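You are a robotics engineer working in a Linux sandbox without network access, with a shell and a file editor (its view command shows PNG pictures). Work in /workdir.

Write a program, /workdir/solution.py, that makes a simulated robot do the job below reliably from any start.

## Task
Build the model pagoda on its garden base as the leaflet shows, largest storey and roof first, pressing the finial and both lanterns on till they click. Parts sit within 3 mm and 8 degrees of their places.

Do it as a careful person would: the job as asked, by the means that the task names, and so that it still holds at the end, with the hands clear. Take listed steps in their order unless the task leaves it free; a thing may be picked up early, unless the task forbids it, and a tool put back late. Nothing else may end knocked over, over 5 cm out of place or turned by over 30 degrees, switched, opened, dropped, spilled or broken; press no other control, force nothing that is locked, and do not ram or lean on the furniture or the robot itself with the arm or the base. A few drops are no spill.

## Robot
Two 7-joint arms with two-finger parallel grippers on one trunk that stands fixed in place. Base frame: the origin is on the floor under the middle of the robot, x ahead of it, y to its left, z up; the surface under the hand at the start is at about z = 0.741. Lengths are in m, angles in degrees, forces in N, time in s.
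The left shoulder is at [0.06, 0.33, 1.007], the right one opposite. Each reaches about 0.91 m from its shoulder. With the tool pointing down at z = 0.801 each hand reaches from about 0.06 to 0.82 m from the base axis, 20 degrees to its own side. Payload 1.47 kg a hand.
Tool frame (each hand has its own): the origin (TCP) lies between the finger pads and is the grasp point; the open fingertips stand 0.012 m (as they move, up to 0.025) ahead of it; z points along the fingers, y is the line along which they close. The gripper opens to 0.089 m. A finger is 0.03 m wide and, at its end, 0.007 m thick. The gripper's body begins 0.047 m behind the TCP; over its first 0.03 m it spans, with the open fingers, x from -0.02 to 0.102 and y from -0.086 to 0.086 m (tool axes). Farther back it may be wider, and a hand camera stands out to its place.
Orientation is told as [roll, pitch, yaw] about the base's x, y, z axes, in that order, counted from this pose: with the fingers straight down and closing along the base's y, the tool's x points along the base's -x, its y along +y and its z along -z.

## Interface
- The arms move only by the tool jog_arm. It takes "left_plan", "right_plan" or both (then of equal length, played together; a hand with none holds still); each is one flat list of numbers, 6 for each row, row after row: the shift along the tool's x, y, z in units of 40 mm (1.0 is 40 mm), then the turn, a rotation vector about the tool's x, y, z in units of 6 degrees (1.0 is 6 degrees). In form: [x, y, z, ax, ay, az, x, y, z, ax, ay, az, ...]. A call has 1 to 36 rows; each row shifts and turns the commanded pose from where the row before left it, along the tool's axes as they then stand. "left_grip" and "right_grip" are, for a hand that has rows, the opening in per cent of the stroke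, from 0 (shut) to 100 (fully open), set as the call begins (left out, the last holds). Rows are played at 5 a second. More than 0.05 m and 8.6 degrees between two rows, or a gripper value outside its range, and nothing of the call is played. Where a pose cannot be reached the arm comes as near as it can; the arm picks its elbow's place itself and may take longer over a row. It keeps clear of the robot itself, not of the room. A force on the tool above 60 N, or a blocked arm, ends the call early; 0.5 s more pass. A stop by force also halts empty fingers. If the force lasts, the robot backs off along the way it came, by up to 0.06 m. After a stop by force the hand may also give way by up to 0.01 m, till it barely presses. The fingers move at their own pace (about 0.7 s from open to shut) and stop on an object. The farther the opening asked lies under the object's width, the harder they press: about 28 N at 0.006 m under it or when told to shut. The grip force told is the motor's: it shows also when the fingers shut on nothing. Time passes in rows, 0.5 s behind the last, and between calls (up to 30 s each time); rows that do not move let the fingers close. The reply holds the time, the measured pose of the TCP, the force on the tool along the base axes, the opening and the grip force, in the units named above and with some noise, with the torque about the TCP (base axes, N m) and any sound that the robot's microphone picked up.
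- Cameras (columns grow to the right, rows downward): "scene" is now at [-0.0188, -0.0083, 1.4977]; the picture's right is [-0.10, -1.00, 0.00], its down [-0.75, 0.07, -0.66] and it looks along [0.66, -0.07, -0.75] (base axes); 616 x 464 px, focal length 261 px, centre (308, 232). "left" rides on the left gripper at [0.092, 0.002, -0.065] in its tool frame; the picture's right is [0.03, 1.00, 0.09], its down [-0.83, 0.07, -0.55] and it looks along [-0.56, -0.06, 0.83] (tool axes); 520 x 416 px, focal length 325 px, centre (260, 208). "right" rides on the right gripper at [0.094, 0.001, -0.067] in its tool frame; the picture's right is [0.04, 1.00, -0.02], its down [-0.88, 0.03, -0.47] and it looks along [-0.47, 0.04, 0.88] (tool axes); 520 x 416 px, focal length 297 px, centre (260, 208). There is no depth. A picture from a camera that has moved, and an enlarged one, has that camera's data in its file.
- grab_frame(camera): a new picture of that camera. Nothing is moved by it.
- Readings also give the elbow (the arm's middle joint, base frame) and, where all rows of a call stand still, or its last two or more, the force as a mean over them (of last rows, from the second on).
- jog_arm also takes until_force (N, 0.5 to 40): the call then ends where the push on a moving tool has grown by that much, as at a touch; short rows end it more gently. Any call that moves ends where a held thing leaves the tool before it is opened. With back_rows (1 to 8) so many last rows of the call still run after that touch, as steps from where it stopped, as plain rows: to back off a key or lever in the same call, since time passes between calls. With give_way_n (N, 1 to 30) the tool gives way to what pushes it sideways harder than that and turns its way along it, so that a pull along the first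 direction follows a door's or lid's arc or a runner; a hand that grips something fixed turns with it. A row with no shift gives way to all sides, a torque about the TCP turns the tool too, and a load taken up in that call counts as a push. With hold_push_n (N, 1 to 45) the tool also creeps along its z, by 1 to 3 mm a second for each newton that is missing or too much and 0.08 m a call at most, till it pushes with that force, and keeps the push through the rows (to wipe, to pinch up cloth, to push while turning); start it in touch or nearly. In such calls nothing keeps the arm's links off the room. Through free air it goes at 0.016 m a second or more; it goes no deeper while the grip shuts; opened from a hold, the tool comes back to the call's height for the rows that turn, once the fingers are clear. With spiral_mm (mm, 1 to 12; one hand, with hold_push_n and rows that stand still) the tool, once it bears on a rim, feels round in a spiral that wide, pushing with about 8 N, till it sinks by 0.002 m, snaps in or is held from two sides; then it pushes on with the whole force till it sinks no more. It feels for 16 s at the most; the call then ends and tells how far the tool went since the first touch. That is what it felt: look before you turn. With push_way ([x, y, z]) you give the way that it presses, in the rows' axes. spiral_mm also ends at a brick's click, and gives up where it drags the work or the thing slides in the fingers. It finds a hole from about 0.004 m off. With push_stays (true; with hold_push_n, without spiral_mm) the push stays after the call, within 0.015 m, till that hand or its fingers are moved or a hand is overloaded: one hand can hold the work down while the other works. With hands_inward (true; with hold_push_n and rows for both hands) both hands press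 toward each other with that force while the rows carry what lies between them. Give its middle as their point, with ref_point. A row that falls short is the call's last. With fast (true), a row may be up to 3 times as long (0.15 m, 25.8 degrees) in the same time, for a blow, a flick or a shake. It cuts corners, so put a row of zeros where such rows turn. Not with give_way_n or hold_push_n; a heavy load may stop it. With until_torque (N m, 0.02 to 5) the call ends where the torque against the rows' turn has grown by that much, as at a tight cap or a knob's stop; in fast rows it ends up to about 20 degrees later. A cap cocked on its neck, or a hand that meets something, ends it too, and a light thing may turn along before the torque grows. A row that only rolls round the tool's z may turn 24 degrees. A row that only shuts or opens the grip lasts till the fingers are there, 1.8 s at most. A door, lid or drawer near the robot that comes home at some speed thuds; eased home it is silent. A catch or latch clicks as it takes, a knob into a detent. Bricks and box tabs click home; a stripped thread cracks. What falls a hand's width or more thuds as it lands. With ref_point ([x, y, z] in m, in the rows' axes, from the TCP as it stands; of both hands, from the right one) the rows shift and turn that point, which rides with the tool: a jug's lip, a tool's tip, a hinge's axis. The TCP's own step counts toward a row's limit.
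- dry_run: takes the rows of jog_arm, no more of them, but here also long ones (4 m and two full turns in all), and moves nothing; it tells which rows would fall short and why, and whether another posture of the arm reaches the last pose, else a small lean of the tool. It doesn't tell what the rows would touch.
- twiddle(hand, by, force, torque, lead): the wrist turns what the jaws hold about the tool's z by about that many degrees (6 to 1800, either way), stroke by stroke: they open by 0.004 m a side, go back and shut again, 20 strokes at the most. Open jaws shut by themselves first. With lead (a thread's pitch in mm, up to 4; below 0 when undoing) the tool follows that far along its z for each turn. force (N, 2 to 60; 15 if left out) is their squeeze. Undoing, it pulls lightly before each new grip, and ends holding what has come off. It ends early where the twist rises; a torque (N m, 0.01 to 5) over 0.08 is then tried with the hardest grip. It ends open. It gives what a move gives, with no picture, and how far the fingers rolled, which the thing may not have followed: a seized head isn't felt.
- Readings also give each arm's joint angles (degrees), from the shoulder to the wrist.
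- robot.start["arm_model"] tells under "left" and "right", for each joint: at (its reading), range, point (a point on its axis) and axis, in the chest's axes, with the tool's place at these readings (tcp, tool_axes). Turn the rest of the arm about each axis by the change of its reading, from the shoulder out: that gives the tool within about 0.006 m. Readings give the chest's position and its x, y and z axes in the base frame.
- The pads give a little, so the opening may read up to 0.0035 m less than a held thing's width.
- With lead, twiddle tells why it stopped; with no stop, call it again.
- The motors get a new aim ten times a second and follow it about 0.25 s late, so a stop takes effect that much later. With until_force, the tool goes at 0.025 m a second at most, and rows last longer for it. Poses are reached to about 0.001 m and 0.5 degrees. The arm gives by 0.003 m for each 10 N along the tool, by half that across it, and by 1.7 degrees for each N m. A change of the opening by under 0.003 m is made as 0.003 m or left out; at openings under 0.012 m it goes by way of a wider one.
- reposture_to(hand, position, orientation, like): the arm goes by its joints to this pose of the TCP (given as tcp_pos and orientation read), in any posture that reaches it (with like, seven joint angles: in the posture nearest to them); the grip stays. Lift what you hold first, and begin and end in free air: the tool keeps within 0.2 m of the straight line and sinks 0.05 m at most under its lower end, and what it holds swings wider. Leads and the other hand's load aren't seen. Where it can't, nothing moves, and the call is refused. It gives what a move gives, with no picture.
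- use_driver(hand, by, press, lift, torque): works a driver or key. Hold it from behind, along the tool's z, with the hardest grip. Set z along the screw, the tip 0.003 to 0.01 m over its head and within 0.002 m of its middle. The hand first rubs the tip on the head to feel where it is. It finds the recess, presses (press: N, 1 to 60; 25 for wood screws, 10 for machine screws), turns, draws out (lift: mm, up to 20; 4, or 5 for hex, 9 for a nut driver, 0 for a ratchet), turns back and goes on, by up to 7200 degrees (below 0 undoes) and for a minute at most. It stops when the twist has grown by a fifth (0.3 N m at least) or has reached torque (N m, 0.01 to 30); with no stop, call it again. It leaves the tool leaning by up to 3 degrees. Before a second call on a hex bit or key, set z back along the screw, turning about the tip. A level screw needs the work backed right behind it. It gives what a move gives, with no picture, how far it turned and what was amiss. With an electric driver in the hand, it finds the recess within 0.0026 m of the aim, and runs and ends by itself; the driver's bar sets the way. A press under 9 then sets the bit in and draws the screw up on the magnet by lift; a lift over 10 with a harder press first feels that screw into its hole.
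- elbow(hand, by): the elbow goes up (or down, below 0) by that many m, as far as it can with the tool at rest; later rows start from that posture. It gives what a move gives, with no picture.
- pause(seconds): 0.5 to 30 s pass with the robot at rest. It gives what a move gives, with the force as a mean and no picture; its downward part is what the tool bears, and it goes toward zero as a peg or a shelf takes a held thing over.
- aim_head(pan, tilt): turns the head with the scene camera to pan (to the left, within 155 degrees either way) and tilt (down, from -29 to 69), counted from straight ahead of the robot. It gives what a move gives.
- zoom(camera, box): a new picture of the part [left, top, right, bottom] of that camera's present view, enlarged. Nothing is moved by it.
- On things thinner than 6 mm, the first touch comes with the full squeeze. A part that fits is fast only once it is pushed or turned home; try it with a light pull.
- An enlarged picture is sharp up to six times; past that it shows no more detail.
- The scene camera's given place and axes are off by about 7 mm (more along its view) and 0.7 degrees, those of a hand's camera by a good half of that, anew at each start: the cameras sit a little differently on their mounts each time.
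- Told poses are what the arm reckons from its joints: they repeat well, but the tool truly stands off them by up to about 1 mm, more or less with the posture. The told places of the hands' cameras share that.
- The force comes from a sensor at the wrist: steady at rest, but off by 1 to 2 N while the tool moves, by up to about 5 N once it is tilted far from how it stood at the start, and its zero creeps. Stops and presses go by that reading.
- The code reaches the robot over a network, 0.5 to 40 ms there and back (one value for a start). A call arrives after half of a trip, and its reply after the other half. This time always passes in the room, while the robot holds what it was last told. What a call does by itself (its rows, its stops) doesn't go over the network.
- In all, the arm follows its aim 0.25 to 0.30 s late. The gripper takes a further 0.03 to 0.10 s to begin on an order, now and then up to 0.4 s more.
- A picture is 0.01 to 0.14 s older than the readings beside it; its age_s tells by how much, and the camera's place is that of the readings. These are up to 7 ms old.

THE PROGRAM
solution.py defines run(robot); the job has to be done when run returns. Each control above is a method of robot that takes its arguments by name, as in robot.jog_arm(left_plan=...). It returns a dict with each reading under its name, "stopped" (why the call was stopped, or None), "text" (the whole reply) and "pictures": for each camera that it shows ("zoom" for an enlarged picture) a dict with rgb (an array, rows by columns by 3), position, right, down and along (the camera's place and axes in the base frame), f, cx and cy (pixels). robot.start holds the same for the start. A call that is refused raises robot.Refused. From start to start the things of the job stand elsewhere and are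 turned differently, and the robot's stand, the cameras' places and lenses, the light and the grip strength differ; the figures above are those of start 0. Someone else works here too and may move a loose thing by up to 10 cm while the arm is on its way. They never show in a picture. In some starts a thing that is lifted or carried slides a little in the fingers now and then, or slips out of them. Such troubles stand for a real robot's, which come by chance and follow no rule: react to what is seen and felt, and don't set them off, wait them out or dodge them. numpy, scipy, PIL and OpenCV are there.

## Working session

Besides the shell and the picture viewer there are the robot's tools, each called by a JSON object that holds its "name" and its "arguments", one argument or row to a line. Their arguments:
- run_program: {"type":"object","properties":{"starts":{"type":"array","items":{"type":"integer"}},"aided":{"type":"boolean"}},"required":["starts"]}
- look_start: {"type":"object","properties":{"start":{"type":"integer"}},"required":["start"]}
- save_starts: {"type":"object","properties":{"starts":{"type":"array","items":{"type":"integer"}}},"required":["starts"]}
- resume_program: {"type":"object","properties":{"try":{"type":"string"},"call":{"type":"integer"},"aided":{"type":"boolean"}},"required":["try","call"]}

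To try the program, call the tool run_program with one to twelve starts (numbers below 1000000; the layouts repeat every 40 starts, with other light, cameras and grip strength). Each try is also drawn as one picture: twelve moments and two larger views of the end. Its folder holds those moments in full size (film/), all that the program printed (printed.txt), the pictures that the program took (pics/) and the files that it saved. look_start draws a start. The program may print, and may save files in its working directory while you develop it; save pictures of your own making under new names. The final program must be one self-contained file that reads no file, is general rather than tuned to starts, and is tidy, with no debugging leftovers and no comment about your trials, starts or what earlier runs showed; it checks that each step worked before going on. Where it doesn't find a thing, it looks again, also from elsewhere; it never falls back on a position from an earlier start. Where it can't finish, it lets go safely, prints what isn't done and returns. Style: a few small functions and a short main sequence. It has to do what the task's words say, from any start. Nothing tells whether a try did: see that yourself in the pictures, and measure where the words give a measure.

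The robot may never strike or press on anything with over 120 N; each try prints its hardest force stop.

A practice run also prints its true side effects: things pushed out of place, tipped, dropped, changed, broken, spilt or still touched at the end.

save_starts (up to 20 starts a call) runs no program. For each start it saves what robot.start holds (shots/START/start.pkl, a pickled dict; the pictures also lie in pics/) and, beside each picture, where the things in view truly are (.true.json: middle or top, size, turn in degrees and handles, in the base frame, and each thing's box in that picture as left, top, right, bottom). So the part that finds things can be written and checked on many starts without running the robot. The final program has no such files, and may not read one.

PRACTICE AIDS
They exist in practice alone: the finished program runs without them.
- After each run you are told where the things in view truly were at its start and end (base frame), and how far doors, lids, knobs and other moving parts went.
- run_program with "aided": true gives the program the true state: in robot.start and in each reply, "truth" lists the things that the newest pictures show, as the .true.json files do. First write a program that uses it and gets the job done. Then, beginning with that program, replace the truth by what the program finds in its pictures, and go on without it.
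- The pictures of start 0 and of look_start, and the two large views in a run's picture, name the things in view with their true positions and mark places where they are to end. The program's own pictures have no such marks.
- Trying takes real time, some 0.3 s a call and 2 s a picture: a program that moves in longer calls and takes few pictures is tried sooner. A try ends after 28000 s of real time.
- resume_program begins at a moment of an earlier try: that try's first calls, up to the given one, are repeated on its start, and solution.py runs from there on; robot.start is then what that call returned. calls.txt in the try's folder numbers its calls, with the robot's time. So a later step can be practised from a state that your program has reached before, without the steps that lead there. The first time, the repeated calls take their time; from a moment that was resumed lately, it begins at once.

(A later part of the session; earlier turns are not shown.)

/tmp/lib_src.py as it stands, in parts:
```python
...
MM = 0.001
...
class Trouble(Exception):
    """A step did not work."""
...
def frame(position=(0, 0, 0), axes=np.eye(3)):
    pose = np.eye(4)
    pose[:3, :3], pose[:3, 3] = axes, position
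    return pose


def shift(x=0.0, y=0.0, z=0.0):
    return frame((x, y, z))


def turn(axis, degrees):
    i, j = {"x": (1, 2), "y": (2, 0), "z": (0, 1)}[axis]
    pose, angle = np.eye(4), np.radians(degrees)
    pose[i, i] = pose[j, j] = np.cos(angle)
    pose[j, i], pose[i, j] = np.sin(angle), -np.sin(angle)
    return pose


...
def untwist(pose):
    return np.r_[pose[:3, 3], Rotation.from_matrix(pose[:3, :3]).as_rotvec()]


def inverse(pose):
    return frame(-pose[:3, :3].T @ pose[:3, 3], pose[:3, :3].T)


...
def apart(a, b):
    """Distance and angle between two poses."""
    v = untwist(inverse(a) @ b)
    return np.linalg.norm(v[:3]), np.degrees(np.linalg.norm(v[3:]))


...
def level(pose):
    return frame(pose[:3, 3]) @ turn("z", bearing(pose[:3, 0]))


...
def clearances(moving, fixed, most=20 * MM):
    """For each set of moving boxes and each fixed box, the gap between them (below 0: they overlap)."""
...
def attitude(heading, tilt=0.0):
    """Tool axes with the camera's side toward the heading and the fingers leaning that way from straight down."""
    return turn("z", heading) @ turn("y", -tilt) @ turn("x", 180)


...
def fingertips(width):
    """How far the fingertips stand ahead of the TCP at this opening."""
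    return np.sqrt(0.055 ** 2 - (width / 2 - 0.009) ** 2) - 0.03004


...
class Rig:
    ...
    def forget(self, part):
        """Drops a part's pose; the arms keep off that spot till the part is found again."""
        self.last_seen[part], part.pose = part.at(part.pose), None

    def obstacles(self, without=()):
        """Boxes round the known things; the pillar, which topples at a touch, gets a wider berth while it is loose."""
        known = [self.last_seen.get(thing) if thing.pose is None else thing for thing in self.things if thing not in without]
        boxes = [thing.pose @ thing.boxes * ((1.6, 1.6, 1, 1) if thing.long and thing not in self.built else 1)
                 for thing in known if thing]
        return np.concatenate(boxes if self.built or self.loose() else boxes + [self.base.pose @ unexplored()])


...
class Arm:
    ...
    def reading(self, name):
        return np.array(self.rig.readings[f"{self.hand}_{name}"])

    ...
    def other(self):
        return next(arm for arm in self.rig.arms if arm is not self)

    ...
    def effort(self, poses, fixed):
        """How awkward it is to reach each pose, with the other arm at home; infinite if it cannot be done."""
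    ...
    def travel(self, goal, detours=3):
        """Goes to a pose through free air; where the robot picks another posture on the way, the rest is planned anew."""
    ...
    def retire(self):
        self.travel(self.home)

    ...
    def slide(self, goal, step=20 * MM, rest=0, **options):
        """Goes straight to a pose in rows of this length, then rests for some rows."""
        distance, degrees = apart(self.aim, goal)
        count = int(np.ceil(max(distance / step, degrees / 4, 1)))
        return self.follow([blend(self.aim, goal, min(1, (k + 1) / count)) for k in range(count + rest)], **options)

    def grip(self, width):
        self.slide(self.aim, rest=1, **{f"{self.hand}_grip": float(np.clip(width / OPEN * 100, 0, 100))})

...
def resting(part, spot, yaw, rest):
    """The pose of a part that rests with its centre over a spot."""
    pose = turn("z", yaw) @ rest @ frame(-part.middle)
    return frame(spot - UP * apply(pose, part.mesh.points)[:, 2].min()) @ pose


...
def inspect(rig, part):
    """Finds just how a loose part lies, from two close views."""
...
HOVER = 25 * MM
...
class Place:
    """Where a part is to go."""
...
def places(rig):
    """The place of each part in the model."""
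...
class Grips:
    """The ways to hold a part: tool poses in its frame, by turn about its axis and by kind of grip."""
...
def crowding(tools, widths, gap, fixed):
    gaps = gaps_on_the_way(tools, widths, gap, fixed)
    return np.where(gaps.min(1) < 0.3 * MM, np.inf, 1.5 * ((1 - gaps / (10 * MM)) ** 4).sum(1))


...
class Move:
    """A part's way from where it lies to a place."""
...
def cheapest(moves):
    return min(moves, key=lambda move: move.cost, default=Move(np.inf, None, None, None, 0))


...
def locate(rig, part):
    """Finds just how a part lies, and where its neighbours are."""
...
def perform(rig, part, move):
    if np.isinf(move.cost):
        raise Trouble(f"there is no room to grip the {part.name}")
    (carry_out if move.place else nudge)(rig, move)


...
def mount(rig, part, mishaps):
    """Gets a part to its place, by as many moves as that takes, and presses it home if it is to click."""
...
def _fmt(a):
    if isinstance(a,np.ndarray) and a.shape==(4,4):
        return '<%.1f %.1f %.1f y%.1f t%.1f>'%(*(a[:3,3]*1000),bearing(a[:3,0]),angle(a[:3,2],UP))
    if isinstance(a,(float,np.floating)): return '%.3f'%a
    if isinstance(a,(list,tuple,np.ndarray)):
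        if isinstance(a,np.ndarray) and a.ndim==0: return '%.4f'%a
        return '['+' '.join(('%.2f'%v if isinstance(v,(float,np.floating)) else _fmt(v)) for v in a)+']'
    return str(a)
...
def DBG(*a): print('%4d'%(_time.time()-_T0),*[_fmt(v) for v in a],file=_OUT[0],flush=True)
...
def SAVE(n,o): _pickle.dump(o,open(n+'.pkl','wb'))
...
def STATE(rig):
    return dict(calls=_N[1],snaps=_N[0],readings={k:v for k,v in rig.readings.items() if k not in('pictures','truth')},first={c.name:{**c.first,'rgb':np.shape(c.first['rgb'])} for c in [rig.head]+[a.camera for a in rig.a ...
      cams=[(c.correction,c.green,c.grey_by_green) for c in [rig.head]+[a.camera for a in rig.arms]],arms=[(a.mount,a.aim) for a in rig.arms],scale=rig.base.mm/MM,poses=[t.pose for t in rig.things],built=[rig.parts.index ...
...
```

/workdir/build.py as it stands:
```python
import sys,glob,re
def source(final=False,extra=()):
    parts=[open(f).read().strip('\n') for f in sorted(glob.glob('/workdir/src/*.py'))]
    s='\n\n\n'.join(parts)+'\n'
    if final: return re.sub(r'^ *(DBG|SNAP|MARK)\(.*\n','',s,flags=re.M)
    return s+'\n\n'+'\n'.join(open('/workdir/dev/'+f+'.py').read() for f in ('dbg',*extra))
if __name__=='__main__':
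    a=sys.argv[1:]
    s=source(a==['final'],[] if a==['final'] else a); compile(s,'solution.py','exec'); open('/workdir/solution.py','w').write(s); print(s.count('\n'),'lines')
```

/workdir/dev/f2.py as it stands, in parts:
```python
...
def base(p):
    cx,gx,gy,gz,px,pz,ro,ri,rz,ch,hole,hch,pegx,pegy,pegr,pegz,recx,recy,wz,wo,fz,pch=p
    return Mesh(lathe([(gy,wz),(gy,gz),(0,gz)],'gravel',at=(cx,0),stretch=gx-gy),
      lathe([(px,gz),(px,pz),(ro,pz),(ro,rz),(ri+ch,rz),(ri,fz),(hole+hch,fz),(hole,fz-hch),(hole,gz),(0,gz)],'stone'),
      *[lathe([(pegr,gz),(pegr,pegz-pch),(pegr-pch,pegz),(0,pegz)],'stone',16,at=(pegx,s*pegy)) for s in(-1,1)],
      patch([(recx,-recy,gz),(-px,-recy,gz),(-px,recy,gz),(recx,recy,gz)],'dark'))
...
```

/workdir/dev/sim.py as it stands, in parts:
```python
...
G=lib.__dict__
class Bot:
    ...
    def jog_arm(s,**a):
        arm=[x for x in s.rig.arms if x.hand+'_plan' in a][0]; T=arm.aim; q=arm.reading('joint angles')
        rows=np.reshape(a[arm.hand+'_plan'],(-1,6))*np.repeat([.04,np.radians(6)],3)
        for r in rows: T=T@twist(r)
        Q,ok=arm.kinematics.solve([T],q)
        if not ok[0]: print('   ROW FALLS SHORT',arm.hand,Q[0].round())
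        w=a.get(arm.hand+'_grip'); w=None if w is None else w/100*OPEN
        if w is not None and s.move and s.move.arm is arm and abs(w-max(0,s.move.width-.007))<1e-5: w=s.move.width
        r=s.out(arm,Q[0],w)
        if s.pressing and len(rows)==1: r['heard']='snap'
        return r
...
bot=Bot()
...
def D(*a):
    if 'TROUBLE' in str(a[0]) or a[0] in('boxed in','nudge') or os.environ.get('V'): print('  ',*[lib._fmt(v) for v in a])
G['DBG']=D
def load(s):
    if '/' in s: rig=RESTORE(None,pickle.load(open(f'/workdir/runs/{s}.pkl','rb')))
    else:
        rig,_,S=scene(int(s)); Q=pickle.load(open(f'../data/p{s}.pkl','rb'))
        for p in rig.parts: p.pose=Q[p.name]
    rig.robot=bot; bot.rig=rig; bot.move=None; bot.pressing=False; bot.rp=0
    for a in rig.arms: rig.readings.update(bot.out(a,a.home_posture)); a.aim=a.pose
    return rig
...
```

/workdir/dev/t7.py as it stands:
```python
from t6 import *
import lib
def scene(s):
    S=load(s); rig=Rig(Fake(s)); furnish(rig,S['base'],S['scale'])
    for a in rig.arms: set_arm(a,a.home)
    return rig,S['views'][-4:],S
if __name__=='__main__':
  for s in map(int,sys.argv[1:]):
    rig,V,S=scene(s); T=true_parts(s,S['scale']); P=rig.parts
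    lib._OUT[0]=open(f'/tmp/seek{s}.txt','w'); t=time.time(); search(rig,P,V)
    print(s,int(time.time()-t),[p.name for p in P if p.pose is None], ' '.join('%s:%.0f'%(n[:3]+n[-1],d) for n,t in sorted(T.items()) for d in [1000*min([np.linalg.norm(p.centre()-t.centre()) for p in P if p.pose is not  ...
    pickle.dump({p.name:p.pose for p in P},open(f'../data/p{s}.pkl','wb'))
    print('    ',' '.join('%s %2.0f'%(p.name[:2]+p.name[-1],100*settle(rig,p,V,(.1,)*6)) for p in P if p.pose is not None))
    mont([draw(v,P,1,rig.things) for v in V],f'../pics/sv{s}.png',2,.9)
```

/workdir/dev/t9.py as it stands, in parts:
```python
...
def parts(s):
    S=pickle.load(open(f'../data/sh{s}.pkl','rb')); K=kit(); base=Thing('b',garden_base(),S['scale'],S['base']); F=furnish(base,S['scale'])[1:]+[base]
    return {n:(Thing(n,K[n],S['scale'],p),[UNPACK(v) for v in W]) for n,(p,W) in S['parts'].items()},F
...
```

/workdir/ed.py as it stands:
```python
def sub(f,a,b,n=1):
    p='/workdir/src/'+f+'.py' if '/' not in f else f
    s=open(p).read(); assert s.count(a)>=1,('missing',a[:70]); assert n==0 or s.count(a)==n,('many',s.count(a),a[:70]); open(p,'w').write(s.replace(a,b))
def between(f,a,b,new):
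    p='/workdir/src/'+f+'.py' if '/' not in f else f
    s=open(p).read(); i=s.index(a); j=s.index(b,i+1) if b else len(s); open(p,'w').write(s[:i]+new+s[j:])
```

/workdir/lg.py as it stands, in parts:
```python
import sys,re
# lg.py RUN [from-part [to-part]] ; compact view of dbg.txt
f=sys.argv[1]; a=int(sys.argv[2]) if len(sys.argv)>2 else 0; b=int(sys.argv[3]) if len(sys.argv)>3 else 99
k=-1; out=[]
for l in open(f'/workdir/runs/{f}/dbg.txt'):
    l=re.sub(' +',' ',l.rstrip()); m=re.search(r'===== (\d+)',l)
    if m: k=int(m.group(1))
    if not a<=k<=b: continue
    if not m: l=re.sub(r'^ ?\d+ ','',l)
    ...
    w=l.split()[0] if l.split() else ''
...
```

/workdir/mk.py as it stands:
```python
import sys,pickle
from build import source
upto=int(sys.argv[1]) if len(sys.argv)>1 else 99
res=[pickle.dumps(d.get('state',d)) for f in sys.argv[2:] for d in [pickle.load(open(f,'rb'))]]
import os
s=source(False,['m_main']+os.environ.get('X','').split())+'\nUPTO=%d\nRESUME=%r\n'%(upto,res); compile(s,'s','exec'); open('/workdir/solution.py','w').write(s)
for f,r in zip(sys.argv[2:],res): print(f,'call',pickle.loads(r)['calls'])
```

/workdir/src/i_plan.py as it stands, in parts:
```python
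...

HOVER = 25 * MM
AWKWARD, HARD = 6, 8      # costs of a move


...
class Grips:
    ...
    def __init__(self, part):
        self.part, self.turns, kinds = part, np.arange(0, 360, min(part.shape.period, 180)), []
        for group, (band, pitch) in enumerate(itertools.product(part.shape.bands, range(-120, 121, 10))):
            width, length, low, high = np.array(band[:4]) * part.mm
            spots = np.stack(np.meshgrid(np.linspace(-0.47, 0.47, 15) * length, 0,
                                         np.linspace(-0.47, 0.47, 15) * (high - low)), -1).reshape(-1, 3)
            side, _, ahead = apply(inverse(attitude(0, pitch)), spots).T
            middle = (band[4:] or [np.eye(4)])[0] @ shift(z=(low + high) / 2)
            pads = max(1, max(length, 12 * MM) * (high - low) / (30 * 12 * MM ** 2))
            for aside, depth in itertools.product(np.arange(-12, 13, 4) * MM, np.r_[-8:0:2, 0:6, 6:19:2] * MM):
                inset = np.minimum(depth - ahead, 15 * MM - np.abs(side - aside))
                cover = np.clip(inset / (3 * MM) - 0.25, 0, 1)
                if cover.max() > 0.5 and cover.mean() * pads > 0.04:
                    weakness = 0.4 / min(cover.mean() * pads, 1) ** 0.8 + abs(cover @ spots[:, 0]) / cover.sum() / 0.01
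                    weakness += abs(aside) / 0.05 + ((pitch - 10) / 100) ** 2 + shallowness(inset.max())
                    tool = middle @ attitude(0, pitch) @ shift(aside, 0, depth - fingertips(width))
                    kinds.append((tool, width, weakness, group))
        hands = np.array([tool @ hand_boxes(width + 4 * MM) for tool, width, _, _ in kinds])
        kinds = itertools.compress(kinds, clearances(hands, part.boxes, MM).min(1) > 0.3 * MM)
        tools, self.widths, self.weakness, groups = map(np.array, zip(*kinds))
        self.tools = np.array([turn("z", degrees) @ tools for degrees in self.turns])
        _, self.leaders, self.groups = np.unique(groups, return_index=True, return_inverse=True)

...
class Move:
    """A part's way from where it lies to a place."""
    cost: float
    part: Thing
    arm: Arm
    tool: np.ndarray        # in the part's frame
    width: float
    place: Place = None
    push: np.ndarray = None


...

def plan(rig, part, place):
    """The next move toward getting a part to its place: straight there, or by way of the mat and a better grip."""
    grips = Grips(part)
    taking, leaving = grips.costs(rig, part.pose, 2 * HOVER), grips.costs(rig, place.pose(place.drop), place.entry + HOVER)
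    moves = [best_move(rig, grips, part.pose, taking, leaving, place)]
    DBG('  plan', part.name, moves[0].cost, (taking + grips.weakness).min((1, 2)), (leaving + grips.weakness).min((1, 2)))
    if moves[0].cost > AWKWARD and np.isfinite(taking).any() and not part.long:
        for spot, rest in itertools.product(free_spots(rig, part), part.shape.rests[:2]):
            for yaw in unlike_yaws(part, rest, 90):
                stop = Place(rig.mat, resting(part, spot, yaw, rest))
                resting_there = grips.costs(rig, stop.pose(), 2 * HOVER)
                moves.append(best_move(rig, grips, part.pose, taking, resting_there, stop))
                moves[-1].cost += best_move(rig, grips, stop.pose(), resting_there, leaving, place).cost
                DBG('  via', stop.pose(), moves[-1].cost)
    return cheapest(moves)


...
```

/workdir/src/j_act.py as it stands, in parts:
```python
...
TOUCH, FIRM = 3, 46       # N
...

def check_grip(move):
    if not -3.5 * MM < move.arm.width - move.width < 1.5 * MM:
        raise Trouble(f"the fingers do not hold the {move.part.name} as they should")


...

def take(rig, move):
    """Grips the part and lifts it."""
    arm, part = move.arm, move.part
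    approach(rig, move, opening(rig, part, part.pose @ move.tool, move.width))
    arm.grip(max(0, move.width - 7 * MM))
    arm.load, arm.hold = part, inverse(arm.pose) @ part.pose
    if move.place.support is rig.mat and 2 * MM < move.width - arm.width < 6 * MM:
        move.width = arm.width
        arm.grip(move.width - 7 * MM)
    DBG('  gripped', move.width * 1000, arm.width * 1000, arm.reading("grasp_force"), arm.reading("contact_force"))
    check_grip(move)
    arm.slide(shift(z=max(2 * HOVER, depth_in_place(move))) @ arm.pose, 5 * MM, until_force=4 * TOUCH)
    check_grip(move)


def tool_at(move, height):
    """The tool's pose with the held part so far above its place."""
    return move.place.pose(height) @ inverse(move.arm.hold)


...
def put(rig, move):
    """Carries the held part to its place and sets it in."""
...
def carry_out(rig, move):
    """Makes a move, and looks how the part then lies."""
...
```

```bash
cd /workdir && cat > /tmp/e.py <<'E'
from ed import *
sub('i_plan','range(-120, 121, 10)','range(-140, 141, 10)')
sub('i_plan','''    push: np.ndarray = None
''','''    push: np.ndarray = None     # the way of a shove, which has no place
    onward: "Move" = None       # what the other hand does with the part from that place on
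''')
sub('i_plan','''    tool: np.ndarray        # in the part's frame''','''    tool: np.ndarray            # in the part's frame''')
sub('i_plan','''def plan(rig, part, place):
    """The next move toward getting a part to its place: straight there, or by way of the mat and a better grip."""
    grips = Grips(part)
    taking, leaving = grips.costs(rig, part.pose, 2 * HOVER), grips.costs(rig, place.pose(place.drop), place.entry + HOVER)
''','''def best_hook(rig, part, arm):
    """How an arm can pinch an upturned roof between its hole and its eave, with the fingers' corners."""
    hole, depth, fixed = part.shape.hole * part.mm, 7.3 * part.mm, rig.obstacles([part])
    width = part.mesh.high[1] - hole
    holds = np.array([turn("z", side) @ shift(-depth / np.tan(np.radians(2 * pitch)), half * (hole + width / 2), depth)
                      @ turn("y", pitch) @ shift(15 * MM * np.sign(pitch), 0, -fingertips(width))
                      for side in range(0, 360, 90) for half in (-1, 1) for pitch in (-35, 45)])
    tools = part.pose @ holds
    costs = arm.effort(tools, fixed) + arm.effort(shift(z=2 * HOVER) @ tools, fixed) + crowding(tools, width, 3 * MM, fixed)
    return Move(costs.min(), part, arm, holds[costs.argmin()], width)


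def best_hand_over(rig, grips, arm, leaving, place):
    """How this arm can lift an upturned roof and pass it to the other one, which leaves it at its place."""
    move, fixed = best_hook(rig, grips.part, arm), rig.obstacles([grips.part])
    leave, kind = np.unravel_index((leaving + grips.weakness).argmin(), leaving.shape)
    meetings = np.array([shift(0.45, 0, rig.mat.pose[2, 3] + 0.27) @ turn("x", tilt * arm.side) @ turn("z", spin)
                         for tilt in (75, 90, 105) for spin in range(0, 360, 15)])
    costs = arm.effort(meetings @ move.tool, fixed) + [arm.other.effort(meetings @ tool, fixed)
                                                       for tool in grips.tools[:, kind]]
    take, k = np.unravel_index(costs.argmin(), costs.shape)
    place = replace(place, offset=place.offset @ turn("z", grips.turns[leave] - grips.turns[take]))
    DBG('  hand over', arm.hand, move.cost, costs.min(), leaving[leave, kind], k)
    return replace(move, cost=move.cost + costs.min() + leaving[leave, kind],
                   place=Place(rig.mat, inverse(rig.mat.pose) @ meetings[k]),
                   onward=Move(0, grips.part, arm.other, grips.tools[take, kind], grips.widths[kind], place))


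def plan(rig, part, place):
    """The next move toward getting a part to its place: straight there, by way of the other hand,
    or by way of the mat and a better grip."""
    grips = Grips(part)
    leaving = grips.costs(rig, place.pose(place.drop), place.entry + HOVER)
    if part.shape.hole and part.pose[2, 2] < 0:
        return cheapest(best_hand_over(rig, grips, arm, costs, place) for arm, costs in zip(rig.arms, leaving[::-1]))
    taking = grips.costs(rig, part.pose, 2 * HOVER)
''')
sub('j_act','''def tool_at(move, height):''','''def hand_over(move):
    """Holds the part out to the other hand, and lets go if that gets hold of it."""
    part, onward = move.part, move.onward
    move.arm.travel(tool_at(move, 0))
    check_grip(move)
    tool, away = part.pose @ onward.tool, part.pose[:3, 2] * 0.06
    onward.arm.grip(onward.width + 14 * MM)
    onward.arm.travel(frame(away) @ tool)
    onward.arm.slide(tool, 3 * MM, until_force=TOUCH)
    onward.arm.grip(onward.width - 7 * MM)
    DBG('  taken over', untwist(inverse(tool) @ onward.arm.pose) * 1000, onward.width * 1000, onward.arm.width * 1000, onward.arm.reading("contact_force"), move.arm.width * 1000)
    if holds(onward):
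        onward.arm.load, onward.arm.hold, move.arm.load = part, inverse(onward.arm.pose) @ part.pose, None
    spare, away = (move, -away) if onward.arm.load else (onward, away)
    spare.arm.grip(spare.width + 10 * MM)
    spare.arm.slide(frame(away) @ spare.arm.pose, 5 * MM)
    with contextlib.suppress(Trouble):
        spare.arm.retire()
    if spare is onward:
        raise Trouble(f"the {spare.arm.hand} hand did not get hold of the {part.name}")


def tool_at(move, height):''')
sub('j_act','''def check_grip(move):
    if not -3.5 * MM < move.arm.width - move.width < 1.5 * MM:
''','''def holds(move):
    return -3.5 * MM < move.arm.width - move.width < 1.5 * MM


def check_grip(move):
    if not holds(move):
''')
sub('j_act','''        take(rig, move)
        put(rig, move)
''','''        take(rig, move)
        if move.onward:
            hand_over(move)
            move, origin = move.onward, move.onward.place.pose()
        put(rig, move)
''')
E
PYTHONPATH=. python3 /tmp/e.py; cd dev; python3 - <<'E'
s=open('sim.py').read()
s=s.replace("if w is not None and s.move and s.move.arm is arm and abs(w-max(0,s.move.width-.007))<1e-5: w=s.move.width","for m in (s.move,s.move and s.move.onward):\n            if w is not None and m and m.arm is arm and abs(w-max(0,m.width-.007))<1e-5: w=m.width")
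s=s.replace("a[0] in('boxed in','nudge')","a[0] in('boxed in','nudge','  hand over','  tight route')")
open('sim.py','w').write(s)
E
cat > p4.py <<'E'
from sim import *
rng=np.random.default_rng(int(sys.argv[1]))
for s in sys.argv[2:]:
    rig=load(s+'/state00'); k=int(rng.choice([4,6,8,10,12])); P=places(rig)
    for p in rig.parts[:k]: p.pose=P[p].pose(); rig.built.append(p)
    part=rig.parts[k]; fixed=rig.obstacles([part,rig.mat])
    while True:
        pose=rig.mat.pose@resting(part,np.r_[rng.uniform(-.1,.09),rng.uniform(-.3,.3),0],rng.uniform(0,360),turn('y',180))
        if clearances((pose@part.boxes)[None],fixed).min()>0: break
    part.pose=pose; print(s,part.name,lib._fmt(pose),'base',rig.base.pose[:2,3])
    try: G['mount'](rig,part,0); print('  ok',bot.rp)
    except Trouble as e: print('  FAILED',e)
E
export OMP_NUM_THREADS=1 OPENBLAS_NUM_THREADS=1; (python3 p4.py 1 039_start{0,1,2,4,5,12,18} > /tmp/a.txt 2>&1 & python3 p4.py 2 038_start{3,6,7,8,9,10,36} > /tmp/b.txt 2>&1; wait); cat /tmp/a.txt /tmp/b.txt | cut -c1-150
```

```text
039_start0 roof 3 <650.9 -307.0 768.2 y161.0 t180.0> base [ 0.613 -0.093]
     hand over left inf 0.875 0.013 9
     hand over right 0.195 0.863 0.053 19
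  roof 3 r c1.1 w32 h-19 t45>h-86 t-61 (mat)
  ok 26
039_start1 roof 3 <543.8 306.5 761.9 y171.3 t180.0> base [0.617 0.023]
     hand over left 0.026 0.918 0.033 21
     hand over right 0.213 0.955 0.029 2
  roof 3 l c1.0 w32 h-9 t-35>h-75 t76 (mat)
  ok 31
039_start2 roof 1 <748.4 -170.3 768.9 y16.4 t180.0> base [0.687 0.101]
     hand over left 0.740 0.773 0.054 11
     hand over right 0.001 0.953 0.026 8
  roof 1 r c1.0 w41 h16 t45>h-82 t-62 (mat)
  ok 23
039_start4 roof 4 <637.9 -271.5 767.8 y52.3 t180.0> base [ 0.685 -0.008]
     hand over left 0.065 0.873 0.055 11
     hand over right 0.175 0.877 0.090 16
  roof 4 l c1.0 w29 h-38 t45>h86 t-61 (mat)
  ok 25
039_start5 roof 4 <524.4 287.7 773.3 y66.6 t180.0> base [0.638 0.097]
     hand over left 0.023 0.872 0.223 2
     hand over right 0.029 0.943 0.018 8
  roof 4 r c1.0 w28 h67 t45>h-82 t-62 (mat)
  ok 22
039_start12 roof 5 <527.4 -356.2 764.8 y121.5 t180.0> base [ 0.659 -0.118]
     hand over left 0.046 0.950 0.077 4
     hand over right 0.042 0.508 0.285 61
  roof 5 r c0.8 w25 h31 t-35>h86 t40 (mat)
  ok 19
039_start18 roof 4 <673.4 -34.2 764.2 y-98.1 t180.0> base [0.646 0.095]
     hand over left 0.113 0.865 0.258 23
     hand over right 0.287 0.962 0.025 14
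  roof 4 l c1.2 w29 h-8 t45>h86 t-61 (mat)
  FAILED the right arm cannot reach there
038_start3 roof 5 <510.8 311.0 777.0 y-141.0 t180.0> base [0.615 0.132]
     hand over left 0.055 0.509 0.352 65
     hand over right 0.058 0.947 0.045 20
  roof 5 l c0.9 w26 h39 t-35>h-86 t40 (mat)
  ok 24
038_start6 roof 2 <591.3 18.0 759.2 y-116.4 t180.0> base [ 0.607 -0.121]
     hand over left 0.012 0.971 0.013 22
     hand over right 0.490 0.882 0.051 9
  roof 2 l c1.0 w36 h-26 t45>h82 t-62 (mat)
  ok 24
038_start7 roof 5 <599.3 81.6 770.4 y-145.9 t180.0> base [ 0.64  -0.038]
     hand over left 0.164 0.870 0.132 21
     hand over right 0.010 0.862 0.090 19
  roof 5 r c1.0 w24 h34 t45>h-86 t-61 (mat)
  ok 26
038_start8 roof 1 <607.4 -275.5 773.3 y-177.5 t180.0> base [ 0.652 -0.046]
     hand over left 1.000 0.949 0.026 22
     hand over right 0.062 0.962 0.121 20
  roof 1 r c1.1 w40 h3 t45>h-81 t-62 (mat)
  ok 24
038_start9 roof 5 <564.7 198.6 776.4 y-99.8 t180.0> base [ 0.602 -0.081]
     hand over left 0.132 0.949 0.057 22
     hand over right 0.330 0.859 0.102 19
  roof 5 l c1.1 w25 h-10 t45>h82 t-62 (mat)
  ok 22
038_start10 roof 5 <596.4 228.2 776.4 y104.8 t180.0> base [ 0.691 -0.024]
     hand over left 0.139 0.870 0.144 21
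     hand over right 0.272 0.540 0.320 48
  roof 5 r c1.1 w25 h15 t45>h-90 t-30 (mat)
  ok 21
038_start36 roof 1 <694.3 -261.1 773.7 y-111.1 t180.0> base [0.678 0.   ]
     hand over left inf 0.874 0.115 9
     hand over right 0.112 0.961 0.124 14
  roof 1 r c1.2 w41 h-21 t45>h-81 t-62 (mat)
  ok 24
```

```bash
cd /workdir/dev && cat > p5.py <<'E'
from sim import *
rig=load('039_start1/state00'); part=rig.parts[6]; fixed=rig.obstacles(rig.parts)
hole,depth=.0097,.0073; width=part.mesh.high[1]-hole
H=[shift(-depth/np.tan(np.radians(2*p)),h*(hole+width/2),depth)@turn('y',p)@shift(.015*np.sign(p),0,-fingertips(width)) for h in(1,) for p in(-35,45)]
for x,y,z in itertools.product((.42,.5),(0,-.12),(.25,.33)):
  out=[]
  for arm in rig.arms[:1]:
    W=list(itertools.product(range(-60,91,30),(0,30,60,90),range(0,360,30)))
    M=np.array([shift(x,y*arm.side,.74+z)@turn('z',-yaw*arm.side)@turn('x',t*arm.side)@turn('z',s) for yaw,t,s in W])
    B=np.min([arm.other.effort(M@turn('z',k)@shift(z=.035)@attitude(0),fixed)/2+arm.other.effort(M@turn('z',k)@shift(z=.095)@attitude(0),fixed)/2 for k in(0,90,180,270)],0)
    for h in H:
        c=B+arm.effort(M@h,fixed)/2+arm.effort(M@shift(z=-.05)@h,fixed)/2
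        out.append(' '.join('%.2f%s'%(c[k],W[k]) for k in np.argsort(c)[:3]).replace(', ',','))
  print(x,y,z,' | '.join(out))
E
python3 p5.py
```

```text
0.42 0 0.25 0.95(0,60,30) 1.01(-30,90,30) 1.01(60,30,120) | 0.49(60,30,300) 0.51(30,30,270) 0.65(0,30,240)
0.42 0 0.33 0.71(-30,90,90) 0.80(-30,90,60) 0.93(-30,90,30) | 0.56(60,60,300) 0.59(30,60,270) 0.61(30,30,270)
0.42 -0.12 0.25 0.61(-30,90,90) 0.63(0,90,150) 0.65(-30,90,120) | 0.53(60,30,300) 0.54(90,30,330) 0.57(30,30,240)
0.42 -0.12 0.33 0.41(-30,60,90) 0.49(-30,60,120) 0.55(0,60,120) | 0.57(90,30,330) 0.58(60,30,300) 0.60(30,30,240)
0.5 0 0.25 0.57(-30,90,120) 0.67(-30,90,150) 0.87(0,60,30) | 0.47(60,30,300) 0.48(30,30,270) 0.53(60,60,300)
0.5 0 0.33 0.50(-30,60,90) 0.56(-30,90,120) 0.58(-30,60,120) | 0.45(60,60,300) 0.53(60,30,300) 0.54(60,60,330)
0.5 -0.12 0.25 0.39(-30,60,90) 0.52(-30,90,120) 0.58(0,90,150) | 0.49(30,30,270) 0.70(0,60,240) 0.74(0,60,210)
0.5 -0.12 0.33 0.37(-30,60,90) 0.39(-30,60,120) 0.53(0,60,120) | 0.54(60,30,300) 0.56(30,30,270) 0.63(30,60,270)
```

```bash
cd /workdir && cat > /tmp/e.py <<'E'
from ed import *
between('i_plan','    meetings = np.array(','    take, k = np.unravel','''    meetings = np.array([shift(0.47, 0, rig.mat.pose[2, 3] + 0.3) @ turn("z", yaw * arm.side) @ turn("x", tilt * arm.side)
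                         @ turn("z", spin) for yaw in (-60, -30, 0, 30) for tilt in (45, 65, 85) for spin in range(0, 360, 15)])

    def effort(either, tool, away):
        return sum(either.effort(meetings @ shift(z=z) @ tool, fixed) for z in (0, away))

    costs = effort(arm, move.tool, -PARTING) + [effort(arm.other, tool, PARTING) for tool in grips.tools[:, kind]]
    costs += crowding(meetings @ shift(z=-PARTING) @ move.tool, move.width, 5 * MM, fixed)
''')
sub('i_plan','HOVER = 25 * MM\n','HOVER = 25 * MM\nPARTING = 60 * MM         # between the hands, before and after one hands a part to the other\n')
sub('j_act','part.pose[:3, 2] * 0.06','part.pose[:3, 2] * PARTING')
E
PYTHONPATH=. python3 /tmp/e.py; cd dev; export OMP_NUM_THREADS=1 OPENBLAS_NUM_THREADS=1; (python3 p4.py 1 039_start{0,1,2,4,5,12,18,23,29,31,33,38} > /tmp/a.txt 2>&1 & python3 p4.py 2 038_start{3,6,7,8,9,10,36,11,13,37,39} > /tmp/b.txt 2>&1; wait); cat /tmp/a.txt /tmp/b.txt | grep -v "hand over" | tr -d '\n' | sed 's/03[89]_/\n/g' | tr -s ' ' | cut -c1-190
```

```text
start0 roof 3 <650.9 -307.0 768.2 y161.0 t180.0> base [ 0.613 -0.093] roof 3 r c1.3 w32 h-19 t45>h-71 t-91 (mat) ok 18
start1 roof 3 <543.8 306.5 761.9 y171.3 t180.0> base [0.617 0.023] roof 3 r c1.1 w32 h81 t45>h-52 t-94 (mat) tight route 0.500 ok 16
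start2 roof 1 <748.4 -170.3 768.9 y16.4 t180.0> base [0.687 0.101] roof 1 r c0.9 w41 h16 t45>h-52 t-94 (mat) ok 22
start4 roof 4 <637.9 -271.5 767.8 y52.3 t180.0> base [ 0.685 -0.008] roof 4 l c1.1 w29 h-38 t45>h52 t-94 (mat) ok 26
start5 roof 4 <524.4 287.7 773.3 y66.6 t180.0> base [0.638 0.097] roof 4 r c1.2 w28 h67 t45>h-44 t-73 (mat) ok 20
start12 roof 5 <527.4 -356.2 764.8 y121.5 t180.0> base [ 0.659 -0.118] roof 5 l c1.0 w25 h-59 t45>h52 t-94 (mat) ok 22
start18 roof 4 <673.4 -34.2 764.2 y-98.1 t180.0> base [0.646 0.095] roof 4 r c1.3 w29 h-8 t45>h-60 t-90 (mat) ok 20
start23 roof 5 <648.7 218.8 776.9 y173.3 t180.0> base [0.688 0.039] roof 5 l c1.5 w25 h-7 t45>h120 t-50 (mat) ok 24
start29 roof 5 <574.5 322.1 759.5 y-26.6 t180.0> base [0.629 0.086] roof 5 r c1.4 w25 h63 t45>h-61 t-50 (mat) ok 31
start31 roof 1 <587.1 208.7 762.3 y54.4 t180.0> base [ 0.672 -0.003] roof 1 r c1.0 w41 h54 t45>h-52 t-94 (mat) ok 17
start33 roof 1 <695.0 -99.5 774.9 y-81.3 t180.0> base [0.628 0.048] roof 1 r c1.0 w39 h9 t45>h-52 t-94 (mat) tight route 0.500 ok 28
start38 roof 5 <487.2 -149.5 766.6 y98.4 t180.0> base [0.604 0.004] roof 5 r c1.2 w24 h8 t-35>h54 t81 (mat) ok 23
start3 roof 5 <510.8 311.0 777.0 y-141.0 t180.0> base [0.615 0.132] roof 5 r c1.1 w26 h39 t45>h-60 t-90 (mat) ok 20
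start6 roof 2 <591.3 18.0 759.2 y-116.4 t180.0> base [ 0.607 -0.121] roof 2 l c0.9 w36 h-26 t45>h52 t-94 (mat) ok 24
start7 roof 5 <599.3 81.6 770.4 y-145.9 t180.0> base [ 0.64 -0.038] roof 5 r c1.1 w24 h34 t45>h-60 t-90 (mat) tight route 0.750 ok 25
start8 roof 1 <607.4 -275.5 773.3 y-177.5 t180.0> base [ 0.652 -0.046] roof 1 r c1.1 w40 h3 t45>h-52 t-94 (mat) ok 31
start9 roof 5 <564.7 198.6 776.4 y-99.8 t180.0> base [ 0.602 -0.081] roof 5 l c1.1 w25 h-10 t45>h52 t-94 (mat) ok 25
start10 roof 5 <596.4 228.2 776.4 y104.8 t180.0> base [ 0.691 -0.024] roof 5 l c1.5 w25 h-75 t-35>h-60 t80 (mat) ok 23
start36 roof 1 <694.3 -261.1 773.7 y-111.1 t180.0> base [0.678 0. ] roof 1 r c1.1 w41 h-21 t45>h-52 t-94 (mat) ok 26
start11 roof 1 <602.5 -258.9 763.7 y-5.6 t180.0> base [ 0.587 -0.012] roof 1 r c1.0 w39 h-6 t45>h-52 t-94 (mat) tight route 0.750 ok 14
start13 roof 5 <609.0 -7.3 771.8 y134.5 t180.0> base [ 0.617 -0.124] roof 5 l c1.0 w24 h-45 t45>h52 t-94 (mat) ok 19
start37 roof 3 <563.4 -262.2 762.7 y-42.1 t180.0> base [ 0.669 -0.059] roof 3 l c0.9 w34 h-42 t45>h52 t-94 (mat) ok 22
start39 roof 2 <645.4 110.2 763.0 y79.4 t180.0> base [ 0.591 -0.011] roof 2 l c0.9 w38 h-11 t45>h52 t-94 (mat) ok 31
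```

```bash
cd /workdir && cat > /tmp/e.py <<'E'
from ed import *
sub('i_plan','''    return Move(costs.min(), part, arm, holds[costs.argmin()], width)''','''    return Move(costs.min() + apart(arm.home, part.pose)[0], part, arm, pinches[costs.argmin()], width)''')
sub('i_plan','''    holds = np.array([turn("z", side) @ shift(-depth / np.tan(np.radians(2 * pitch)), half * (hole + width / 2), depth)
                      @ turn("y", pitch) @ shift(15 * MM * np.sign(pitch), 0, -fingertips(width))
                      for side in range(0, 360, 90) for half in (-1, 1) for pitch in (-35, 45)])
    tools = part.pose @ holds''','''    pinches = np.array([turn("z", side) @ shift(-depth / np.tan(np.radians(2 * pitch)), half * (hole + width / 2), depth)
                        @ turn("y", pitch) @ shift(15 * MM * np.sign(pitch), 0, -fingertips(width))
                        for side in range(0, 360, 90) for half in (-1, 1) for pitch in (-35, 45)])
    tools = part.pose @ pinches''')
E
PYTHONPATH=. python3 /tmp/e.py; cat > dev/p6.py <<'E'
def flip(rig,part):
    global PARTING
    locate(rig,part); home=Place(rig.mat,inverse(rig.mat.pose)@level(part.pose))
    flipped=part.pose=level(part.pose)@shift(z=20.15*part.mm)@turn('y',180)
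    m=plan(rig,part,home); part.pose=m.onward.place.pose()
    back=replace(m.onward,place=m.place,onward=replace(m,place=Place(rig.mat,inverse(rig.mat.pose)@flipped),onward=None))
    PARTING=-PARTING
    try: carry_out(rig,back)
    finally: PARTING=-PARTING
    return home
def clear_site(rig): pass
def build(rig):
    for k in (12,4):
        try:
            part=rig.parts[k]; DBG('=====',k,'flip'); home=flip(rig,part); SAVE('state%02d'%k,STATE(rig))
            if k==12: locate(rig,part); perform(rig,part,plan(rig,part,home)); inspect(rig,part); DBG(home.pose())
            else: mount(rig,rig.parts[3],0); rig.forget(part); mount(rig,part,0)
        except Trouble as e: DBG('TROUBLE',e)
E
X=p6 python3 mk.py 99
```

```text
(no output)
```

{"name": "run_program", "arguments": {
  "starts": [23,7,18],
  "aided": true
}}

```text
start 23: the program ran to its end; ended at 221 s after 149 calls; force stops 0; side effects: none; picture: runs/044_start23/film.png
truly, at the start (base frame, m): pagoda storey middle [0.609, -0.175, 0.776], turned 5.0 degrees; pagoda roof middle [0.674, 0.301, 0.767], turned -169.0 degrees; pagoda storey middle [0.643, -0.395, 0.772], turned 2.0 degrees; pagoda roof middle [0.532, 0.347, 0.767], turned -130.0 degrees; pagoda storey middle [0.609, -0.109, 0.773], turned 89.0 degrees; pagoda roof middle [0.68, 0.164, 0.767], turned 7.0 degrees; pagoda storey middle [0.585, -0.236, 0.773], turned 88.0 degrees; pagoda roof middle [0.546, 0.222, 0.767], turned 174.0 degrees; pagoda storey middle [0.667, -0.092, 0.773], turned 132.0 degrees; pagoda roof middle [0.65, 0.447, 0.767], turned -21.0 degrees; heart pillar middle [0.768, -0.342, 0.888], turned -130.0 degrees; spire block middle [0.668, -0.144, 0.763], turned -8.0 degrees; ringed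 spire middle [0.773, -0.227, 0.776], turned -154.0 degrees; stone stair middle [0.797, -0.394, 0.756], turned -39.0 degrees; stone lantern middle [0.751, -0.152, 0.776], turned 104.0 degrees; stone lantern middle [0.73, -0.35, 0.767], turned 77.0 degrees
truly, at the end (base frame, m): pagoda roof middle [0.674, 0.301, 0.767], turned -169.0 degrees; pagoda roof middle [0.532, 0.347, 0.767], turned -130.0 degrees; pagoda roof middle [0.68, 0.164, 0.767], turned 7.0 degrees; pagoda roof middle [0.546, 0.222, 0.767], turned 174.0 degrees; pagoda roof middle [0.65, 0.447, 0.767], turned -21.0 degrees; wind-up radio crank middle [0.668, 0.571, 0.849], turned to -0.0 degrees (shut 0.0, open 360.0)
truly, parts that move: wind-up radio crank turns from 0 (shut) to 360 (open) degrees: -0 at the start, -0 to -0 on the way, -0 at the end

start 7: the program ran to its end; ended at 539 s after 385 calls; force stops 0; side effects: none; picture: runs/044_start7/film.png
truly, at the start (base frame, m): pagoda storey middle [0.517, -0.23, 0.769], turned -77.0 degrees; pagoda roof middle [0.679, 0.217, 0.76], turned -88.0 degrees; pagoda storey middle [0.521, -0.155, 0.766], turned 68.0 degrees; pagoda roof middle [0.567, 0.269, 0.76], turned 84.0 degrees; pagoda storey middle [0.558, -0.396, 0.766], turned -105.0 degrees; pagoda roof middle [0.566, 0.144, 0.76], turned 171.0 degrees; pagoda storey middle [0.494, -0.297, 0.766], turned 42.0 degrees; pagoda roof middle [0.729, 0.392, 0.758], turned 12.0 degrees; pagoda storey middle [0.604, -0.183, 0.766], turned 118.0 degrees; pagoda roof middle [0.655, 0.089, 0.76], turned -114.0 degrees; heart pillar middle [0.621, -0.412, 0.879], turned -33.0 degrees; spire block middle [0.569, -0.217, 0.756], turned 93.0 degrees; ringed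 spire middle [0.581, -0.481, 0.762], turned -113.0 degrees; stone stair middle [0.658, -0.201, 0.757], turned -142.0 degrees; spire finial middle [0.638, -0.465, 0.75], turned -56.0 degrees; stone lantern middle [0.662, -0.271, 0.769], turned 20.0 degrees
truly, at the end (base frame, m): pagoda storey middle [0.641, -0.038, 0.794], turned -94.0 degrees; pagoda roof middle [0.641, -0.038, 0.816], turned 176.0 degrees; pagoda storey middle [0.521, -0.155, 0.766], turned 68.0 degrees; pagoda roof middle [0.566, 0.144, 0.76], turned 171.0 degrees; pagoda storey middle [0.604, -0.183, 0.766], turned 118.0 degrees; pagoda roof middle [0.654, 0.088, 0.76], turned -114.0 degrees; spire block middle [0.569, -0.217, 0.756], turned 93.0 degrees; stone stair middle [0.658, -0.201, 0.757], turned -142.0 degrees

start 18: the program ran to its end; ended at 221 s after 156 calls; force stops 0; side effects: none; picture: runs/044_start18/film.png
truly, at the start (base frame, m): pagoda storey middle [0.541, -0.128, 0.764], turned 42.0 degrees; pagoda roof middle [0.646, 0.357, 0.755], turned -165.0 degrees; pagoda storey middle [0.621, -0.359, 0.758], turned 43.0 degrees; pagoda roof middle [0.521, 0.299, 0.755], turned 4.0 degrees; pagoda storey middle [0.546, -0.057, 0.761], turned 173.0 degrees; pagoda roof middle [0.516, 0.424, 0.755], turned 169.0 degrees; pagoda storey middle [0.575, -0.184, 0.761], turned 65.0 degrees; pagoda roof middle [0.666, 0.246, 0.755], turned -75.0 degrees; pagoda storey middle [0.602, -0.058, 0.761], turned -86.0 degrees; pagoda roof middle [0.656, 0.499, 0.755], turned -10.0 degrees; heart pillar middle [0.714, -0.27, 0.88], turned -54.0 degrees; spire block middle [0.635, -0.099, 0.75], turned -173.0 degrees; ringed spire middle [0.525, -0.231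, 0.764], turned 46.0 degrees; stone stair middle [0.689, -0.151, 0.751], turned -152.0 degrees; spire finial middle [0.717, -0.242, 0.751], turned -41.0 degrees; stone lantern middle [0.697, -0.107, 0.763], turned -113.0 degrees
truly, at the end (base frame, m): pagoda roof middle [0.646, 0.357, 0.755], turned -165.0 degrees; pagoda roof middle [0.521, 0.299, 0.755], turned 4.0 degrees; pagoda roof middle [0.516, 0.424, 0.755], turned 169.0 degrees; pagoda roof middle [0.666, 0.246, 0.755], turned -75.0 degrees; pagoda roof middle [0.656, 0.499, 0.755], turned -10.0 degrees
truly, parts that move: wind-up radio crank turns from 0 (shut) to 360 (open) degrees: -0 at the start, -0 to -0 on the way, -0 at the end; washers drawer slides from 0 (shut) to 95 (open) mm: 0 at the start, 0 to 0 on the way, 0 at the end
```

```bash
cd /workdir; for s in 23 7 18; do echo "--- $s"; python3 lg.py 044_start$s | cut -c1-170 | grep -vE "hover|down \[" ; done
```

```text
--- 23
 265 ===== 12 flip
inspect roof 5 0.540 <650.0 447.1 757.4 y68.7 t0.0>
hand over left 0.892 0.734 inf 271
hand over right inf 1.168 0.292 258
move roof 5 right 0 tool <32.6 0.0 27.8 y0.0 t90.0> to <470.0 -0.0 1057.0 y-168.0 t85.0>
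mishap the right arm cannot reach there 34.000 <650.0 447.1 757.4 y68.7 t0.0>
TROUBLE the right arm cannot reach there
 299 ===== 4 flip
inspect roof 1 0.682 <673.8 300.8 757.4 y10.5 t0.1>
hand over left 0.542 0.435 inf 55
hand over right inf 1.184 0.004 258
move roof 1 right 0 tool <30.3 0.0 27.8 y0.0 t90.0> to <470.0 -0.0 1057.0 y102.0 t85.0>
mishap the right arm cannot reach there 56.100 <673.8 300.8 757.4 y10.5 t0.0>
TROUBLE the right arm cannot reach there
done 221.300 calls 149 built 0
--- 7
 242 ===== 12 flip
inspect roof 5 0.502 <654.4 88.5 751.1 y66.3 t0.1>
hand over left 0.551 0.953 0.051 2
hand over right 0.889 0.888 0.003 16
move roof 5 right 0 tool <-0.0 0.0 38.5 y90.0 t170.0> to <470.0 -0.1 1050.8 y-37.8 t45.0>
~~ 141 jog_arm heart pillar [-2. -1. 0.] 1
gripped 29.218 29.300 16.7000 [0 -0.1 0.1]
taken over [0.6 0.1 -1.1 -3.1 0.9 1.9] 24.160 24.000 [0.3 2.5 -1.3] 29.300
inspect roof 5 0.602 <653.4 88.7 770.1 y66.3 t179.9>
hand over left 0.550 0.953 0.051 14
hand over right 0.887 0.888 0.003 4
move roof 5 left 1.554 tool <-21.5 -7.0 -21.1 y90.0 t45.0> to <470.0 -0.1 1050.8 y142.2 t45.0>
gripped 24.160 24.000 16.9000 [-0.3 -0.2 -2.5]
taken over [0.5 -0.3 0.9 -3.2 1.1 -1.4] 29.218 29.300 [-1.4 0.6 -0.3] 24.000
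inspect roof 5 0.526 <653.1 87.7 751.0 y156.1 t0.1>
<654.4 88.5 751.2 y66.3 t0.0>
 395 ===== 4 flip
inspect roof 1 0.718 <678.4 216.6 751.2 y2.0 t0.1>
hand over left 0.554 1.159 0.321 172
hand over right 1.167 0.895 0.005 16
move roof 1 right 0 tool <0.0 3.3 38.1 y-90.0 t140.0> to <470.0 -0.1 1050.8 y36.2 t65.0>
gripped 50.693 50.400 16.9000 [-0.6 -0.3 -0.6]
taken over [0.7 -0.5 -0.4 0.5 -4.5 0.9] 39.099 38.900 [-2.6 2.1 -2.9] 50.400
 459 ===== 3 storey 1 call 242 t 374.200
inspect storey 1 0.570 <516.3 -229.4 751.5 y12.9 t0.1>
plan storey 1 0.442 [0.5 0.4] [0.5 0.4]
move storey 1 right 0.442 tool <0.0 0.0 36.7 y0.0 t180.0> to <640.0 -38.2 775.1 y-4.5 t0.0>
gripped 48.553 48.400 16.6000 [-0.2 -0.3 -0.4]
watch 0.450 off [-0.6 -1.7 24.2 -0.2 0 0.1] moved [-0.9 0.6 0.7 0 -0.1 0.1] support [0.5]
watch 0.441 off [0.3 0.2 4.7 -0.2 0.1 0.1] moved [0 -0.1 0.1 0 0 0] support [0.4]
lower [0.3 -0.4] 0.3
watch 0.503 off [0.6 -0.3 0.1 0 -0.1 0] moved [0.2 0 0.1 0.1 -0.2 -0.1] support [0.4]
 524 ===== 4 roof 1 call 289 t 428.400
survey [roof 1] missing []
inspect roof 1 0.609 <678.2 217.7 769.9 y-178.2 t179.5>
hand over left 0.550 0.896 0.024 8
hand over right 1.173 0.895 0.054 16
move roof 1 left 1.470 tool <6.3 29.0 -20.4 y180.0 t45.0> to <470.0 -0.1 1050.8 y69.2 t45.0>
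gripped 39.099 39.100 16.9000 [0.8 -0.3 -1.8]
refused left <571.0 247.1 1040.9 y1.6 t135.6> [26.7 28.2 -13.8 127.8 20.2 -19 -3.2] [7.9 -16 0.5 140.2 -30.6 13.7 37.1] reposture_to was refused: it found no way there; n
OTHER POSTURE [26.7 28.2 -13.8 127.8 20.2 -19 -3.2] [7.9 -16 0.5 140.2 -30.6 13.7 37.1] [36.7 -17.5 -27.3 138 -48.3 19.2 49.9]
taken over [0.6 -0.6 -0.5 -1.8 0.7 -3] 50.693 50.800 [-1.4 0.1 -0.3] 39.100
watch 0.485 off [-1.1 0.2 25.4 0.3 -0.3 -0.3] moved [-1.8 0 0.2 0.1 0.4 0.2] support [0.4 0.3]
watch 0.493 off [0.3 -0.1 5.2 0 -0.2 -0.1] moved [0 -0.1 0.2 0 0.1 0] support [0.4 0.2]
lower [-0.2 -0.1] 0.0
watch 0.501 off [-0.1 -0.4 -0.1 -0.1 0 0] moved [0.2 -0.3 -0.1 -0.1 0.1 0.1] support [0.4 0.2]
VERDICT [1 0.2 -0.2 0 0.5] worst [0 0 0.4 0 0] unseen [0 1 2 6 8 10 12 14 15 16]
done 539.100 calls 385 built 2
--- 18
 254 ===== 12 flip
inspect roof 5 0.553 <655.8 498.9 744.2 y80.3 t0.1>
hand over left 0.625 0.465 inf 120
hand over right inf 1.181 0.213 258
move roof 5 right 0 tool <-0.0 32.6 28.4 y90.0 t90.0> to <470.0 0.1 1043.7 y-30.0 t85.0>
mishap the right arm cannot reach there 34.700 <655.8 498.9 744.1 y-9.7 t0.0>
TROUBLE the right arm cannot reach there
 291 ===== 4 flip
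inspect roof 1 0.665 <646.5 357.2 744.1 y14.6 t0.1>
hand over left 0.518 0.398 inf 55
hand over right inf 1.201 0.003 258
move roof 1 right 0 tool <30.0 0.0 28.4 y0.0 t90.0> to <470.0 0.1 1043.7 y102.0 t85.0>
mishap the right arm cannot reach there 58.100 <646.5 357.2 744.0 y14.6 t0.0>
TROUBLE the right arm cannot reach there
done 221.100 calls 156 built 0
```

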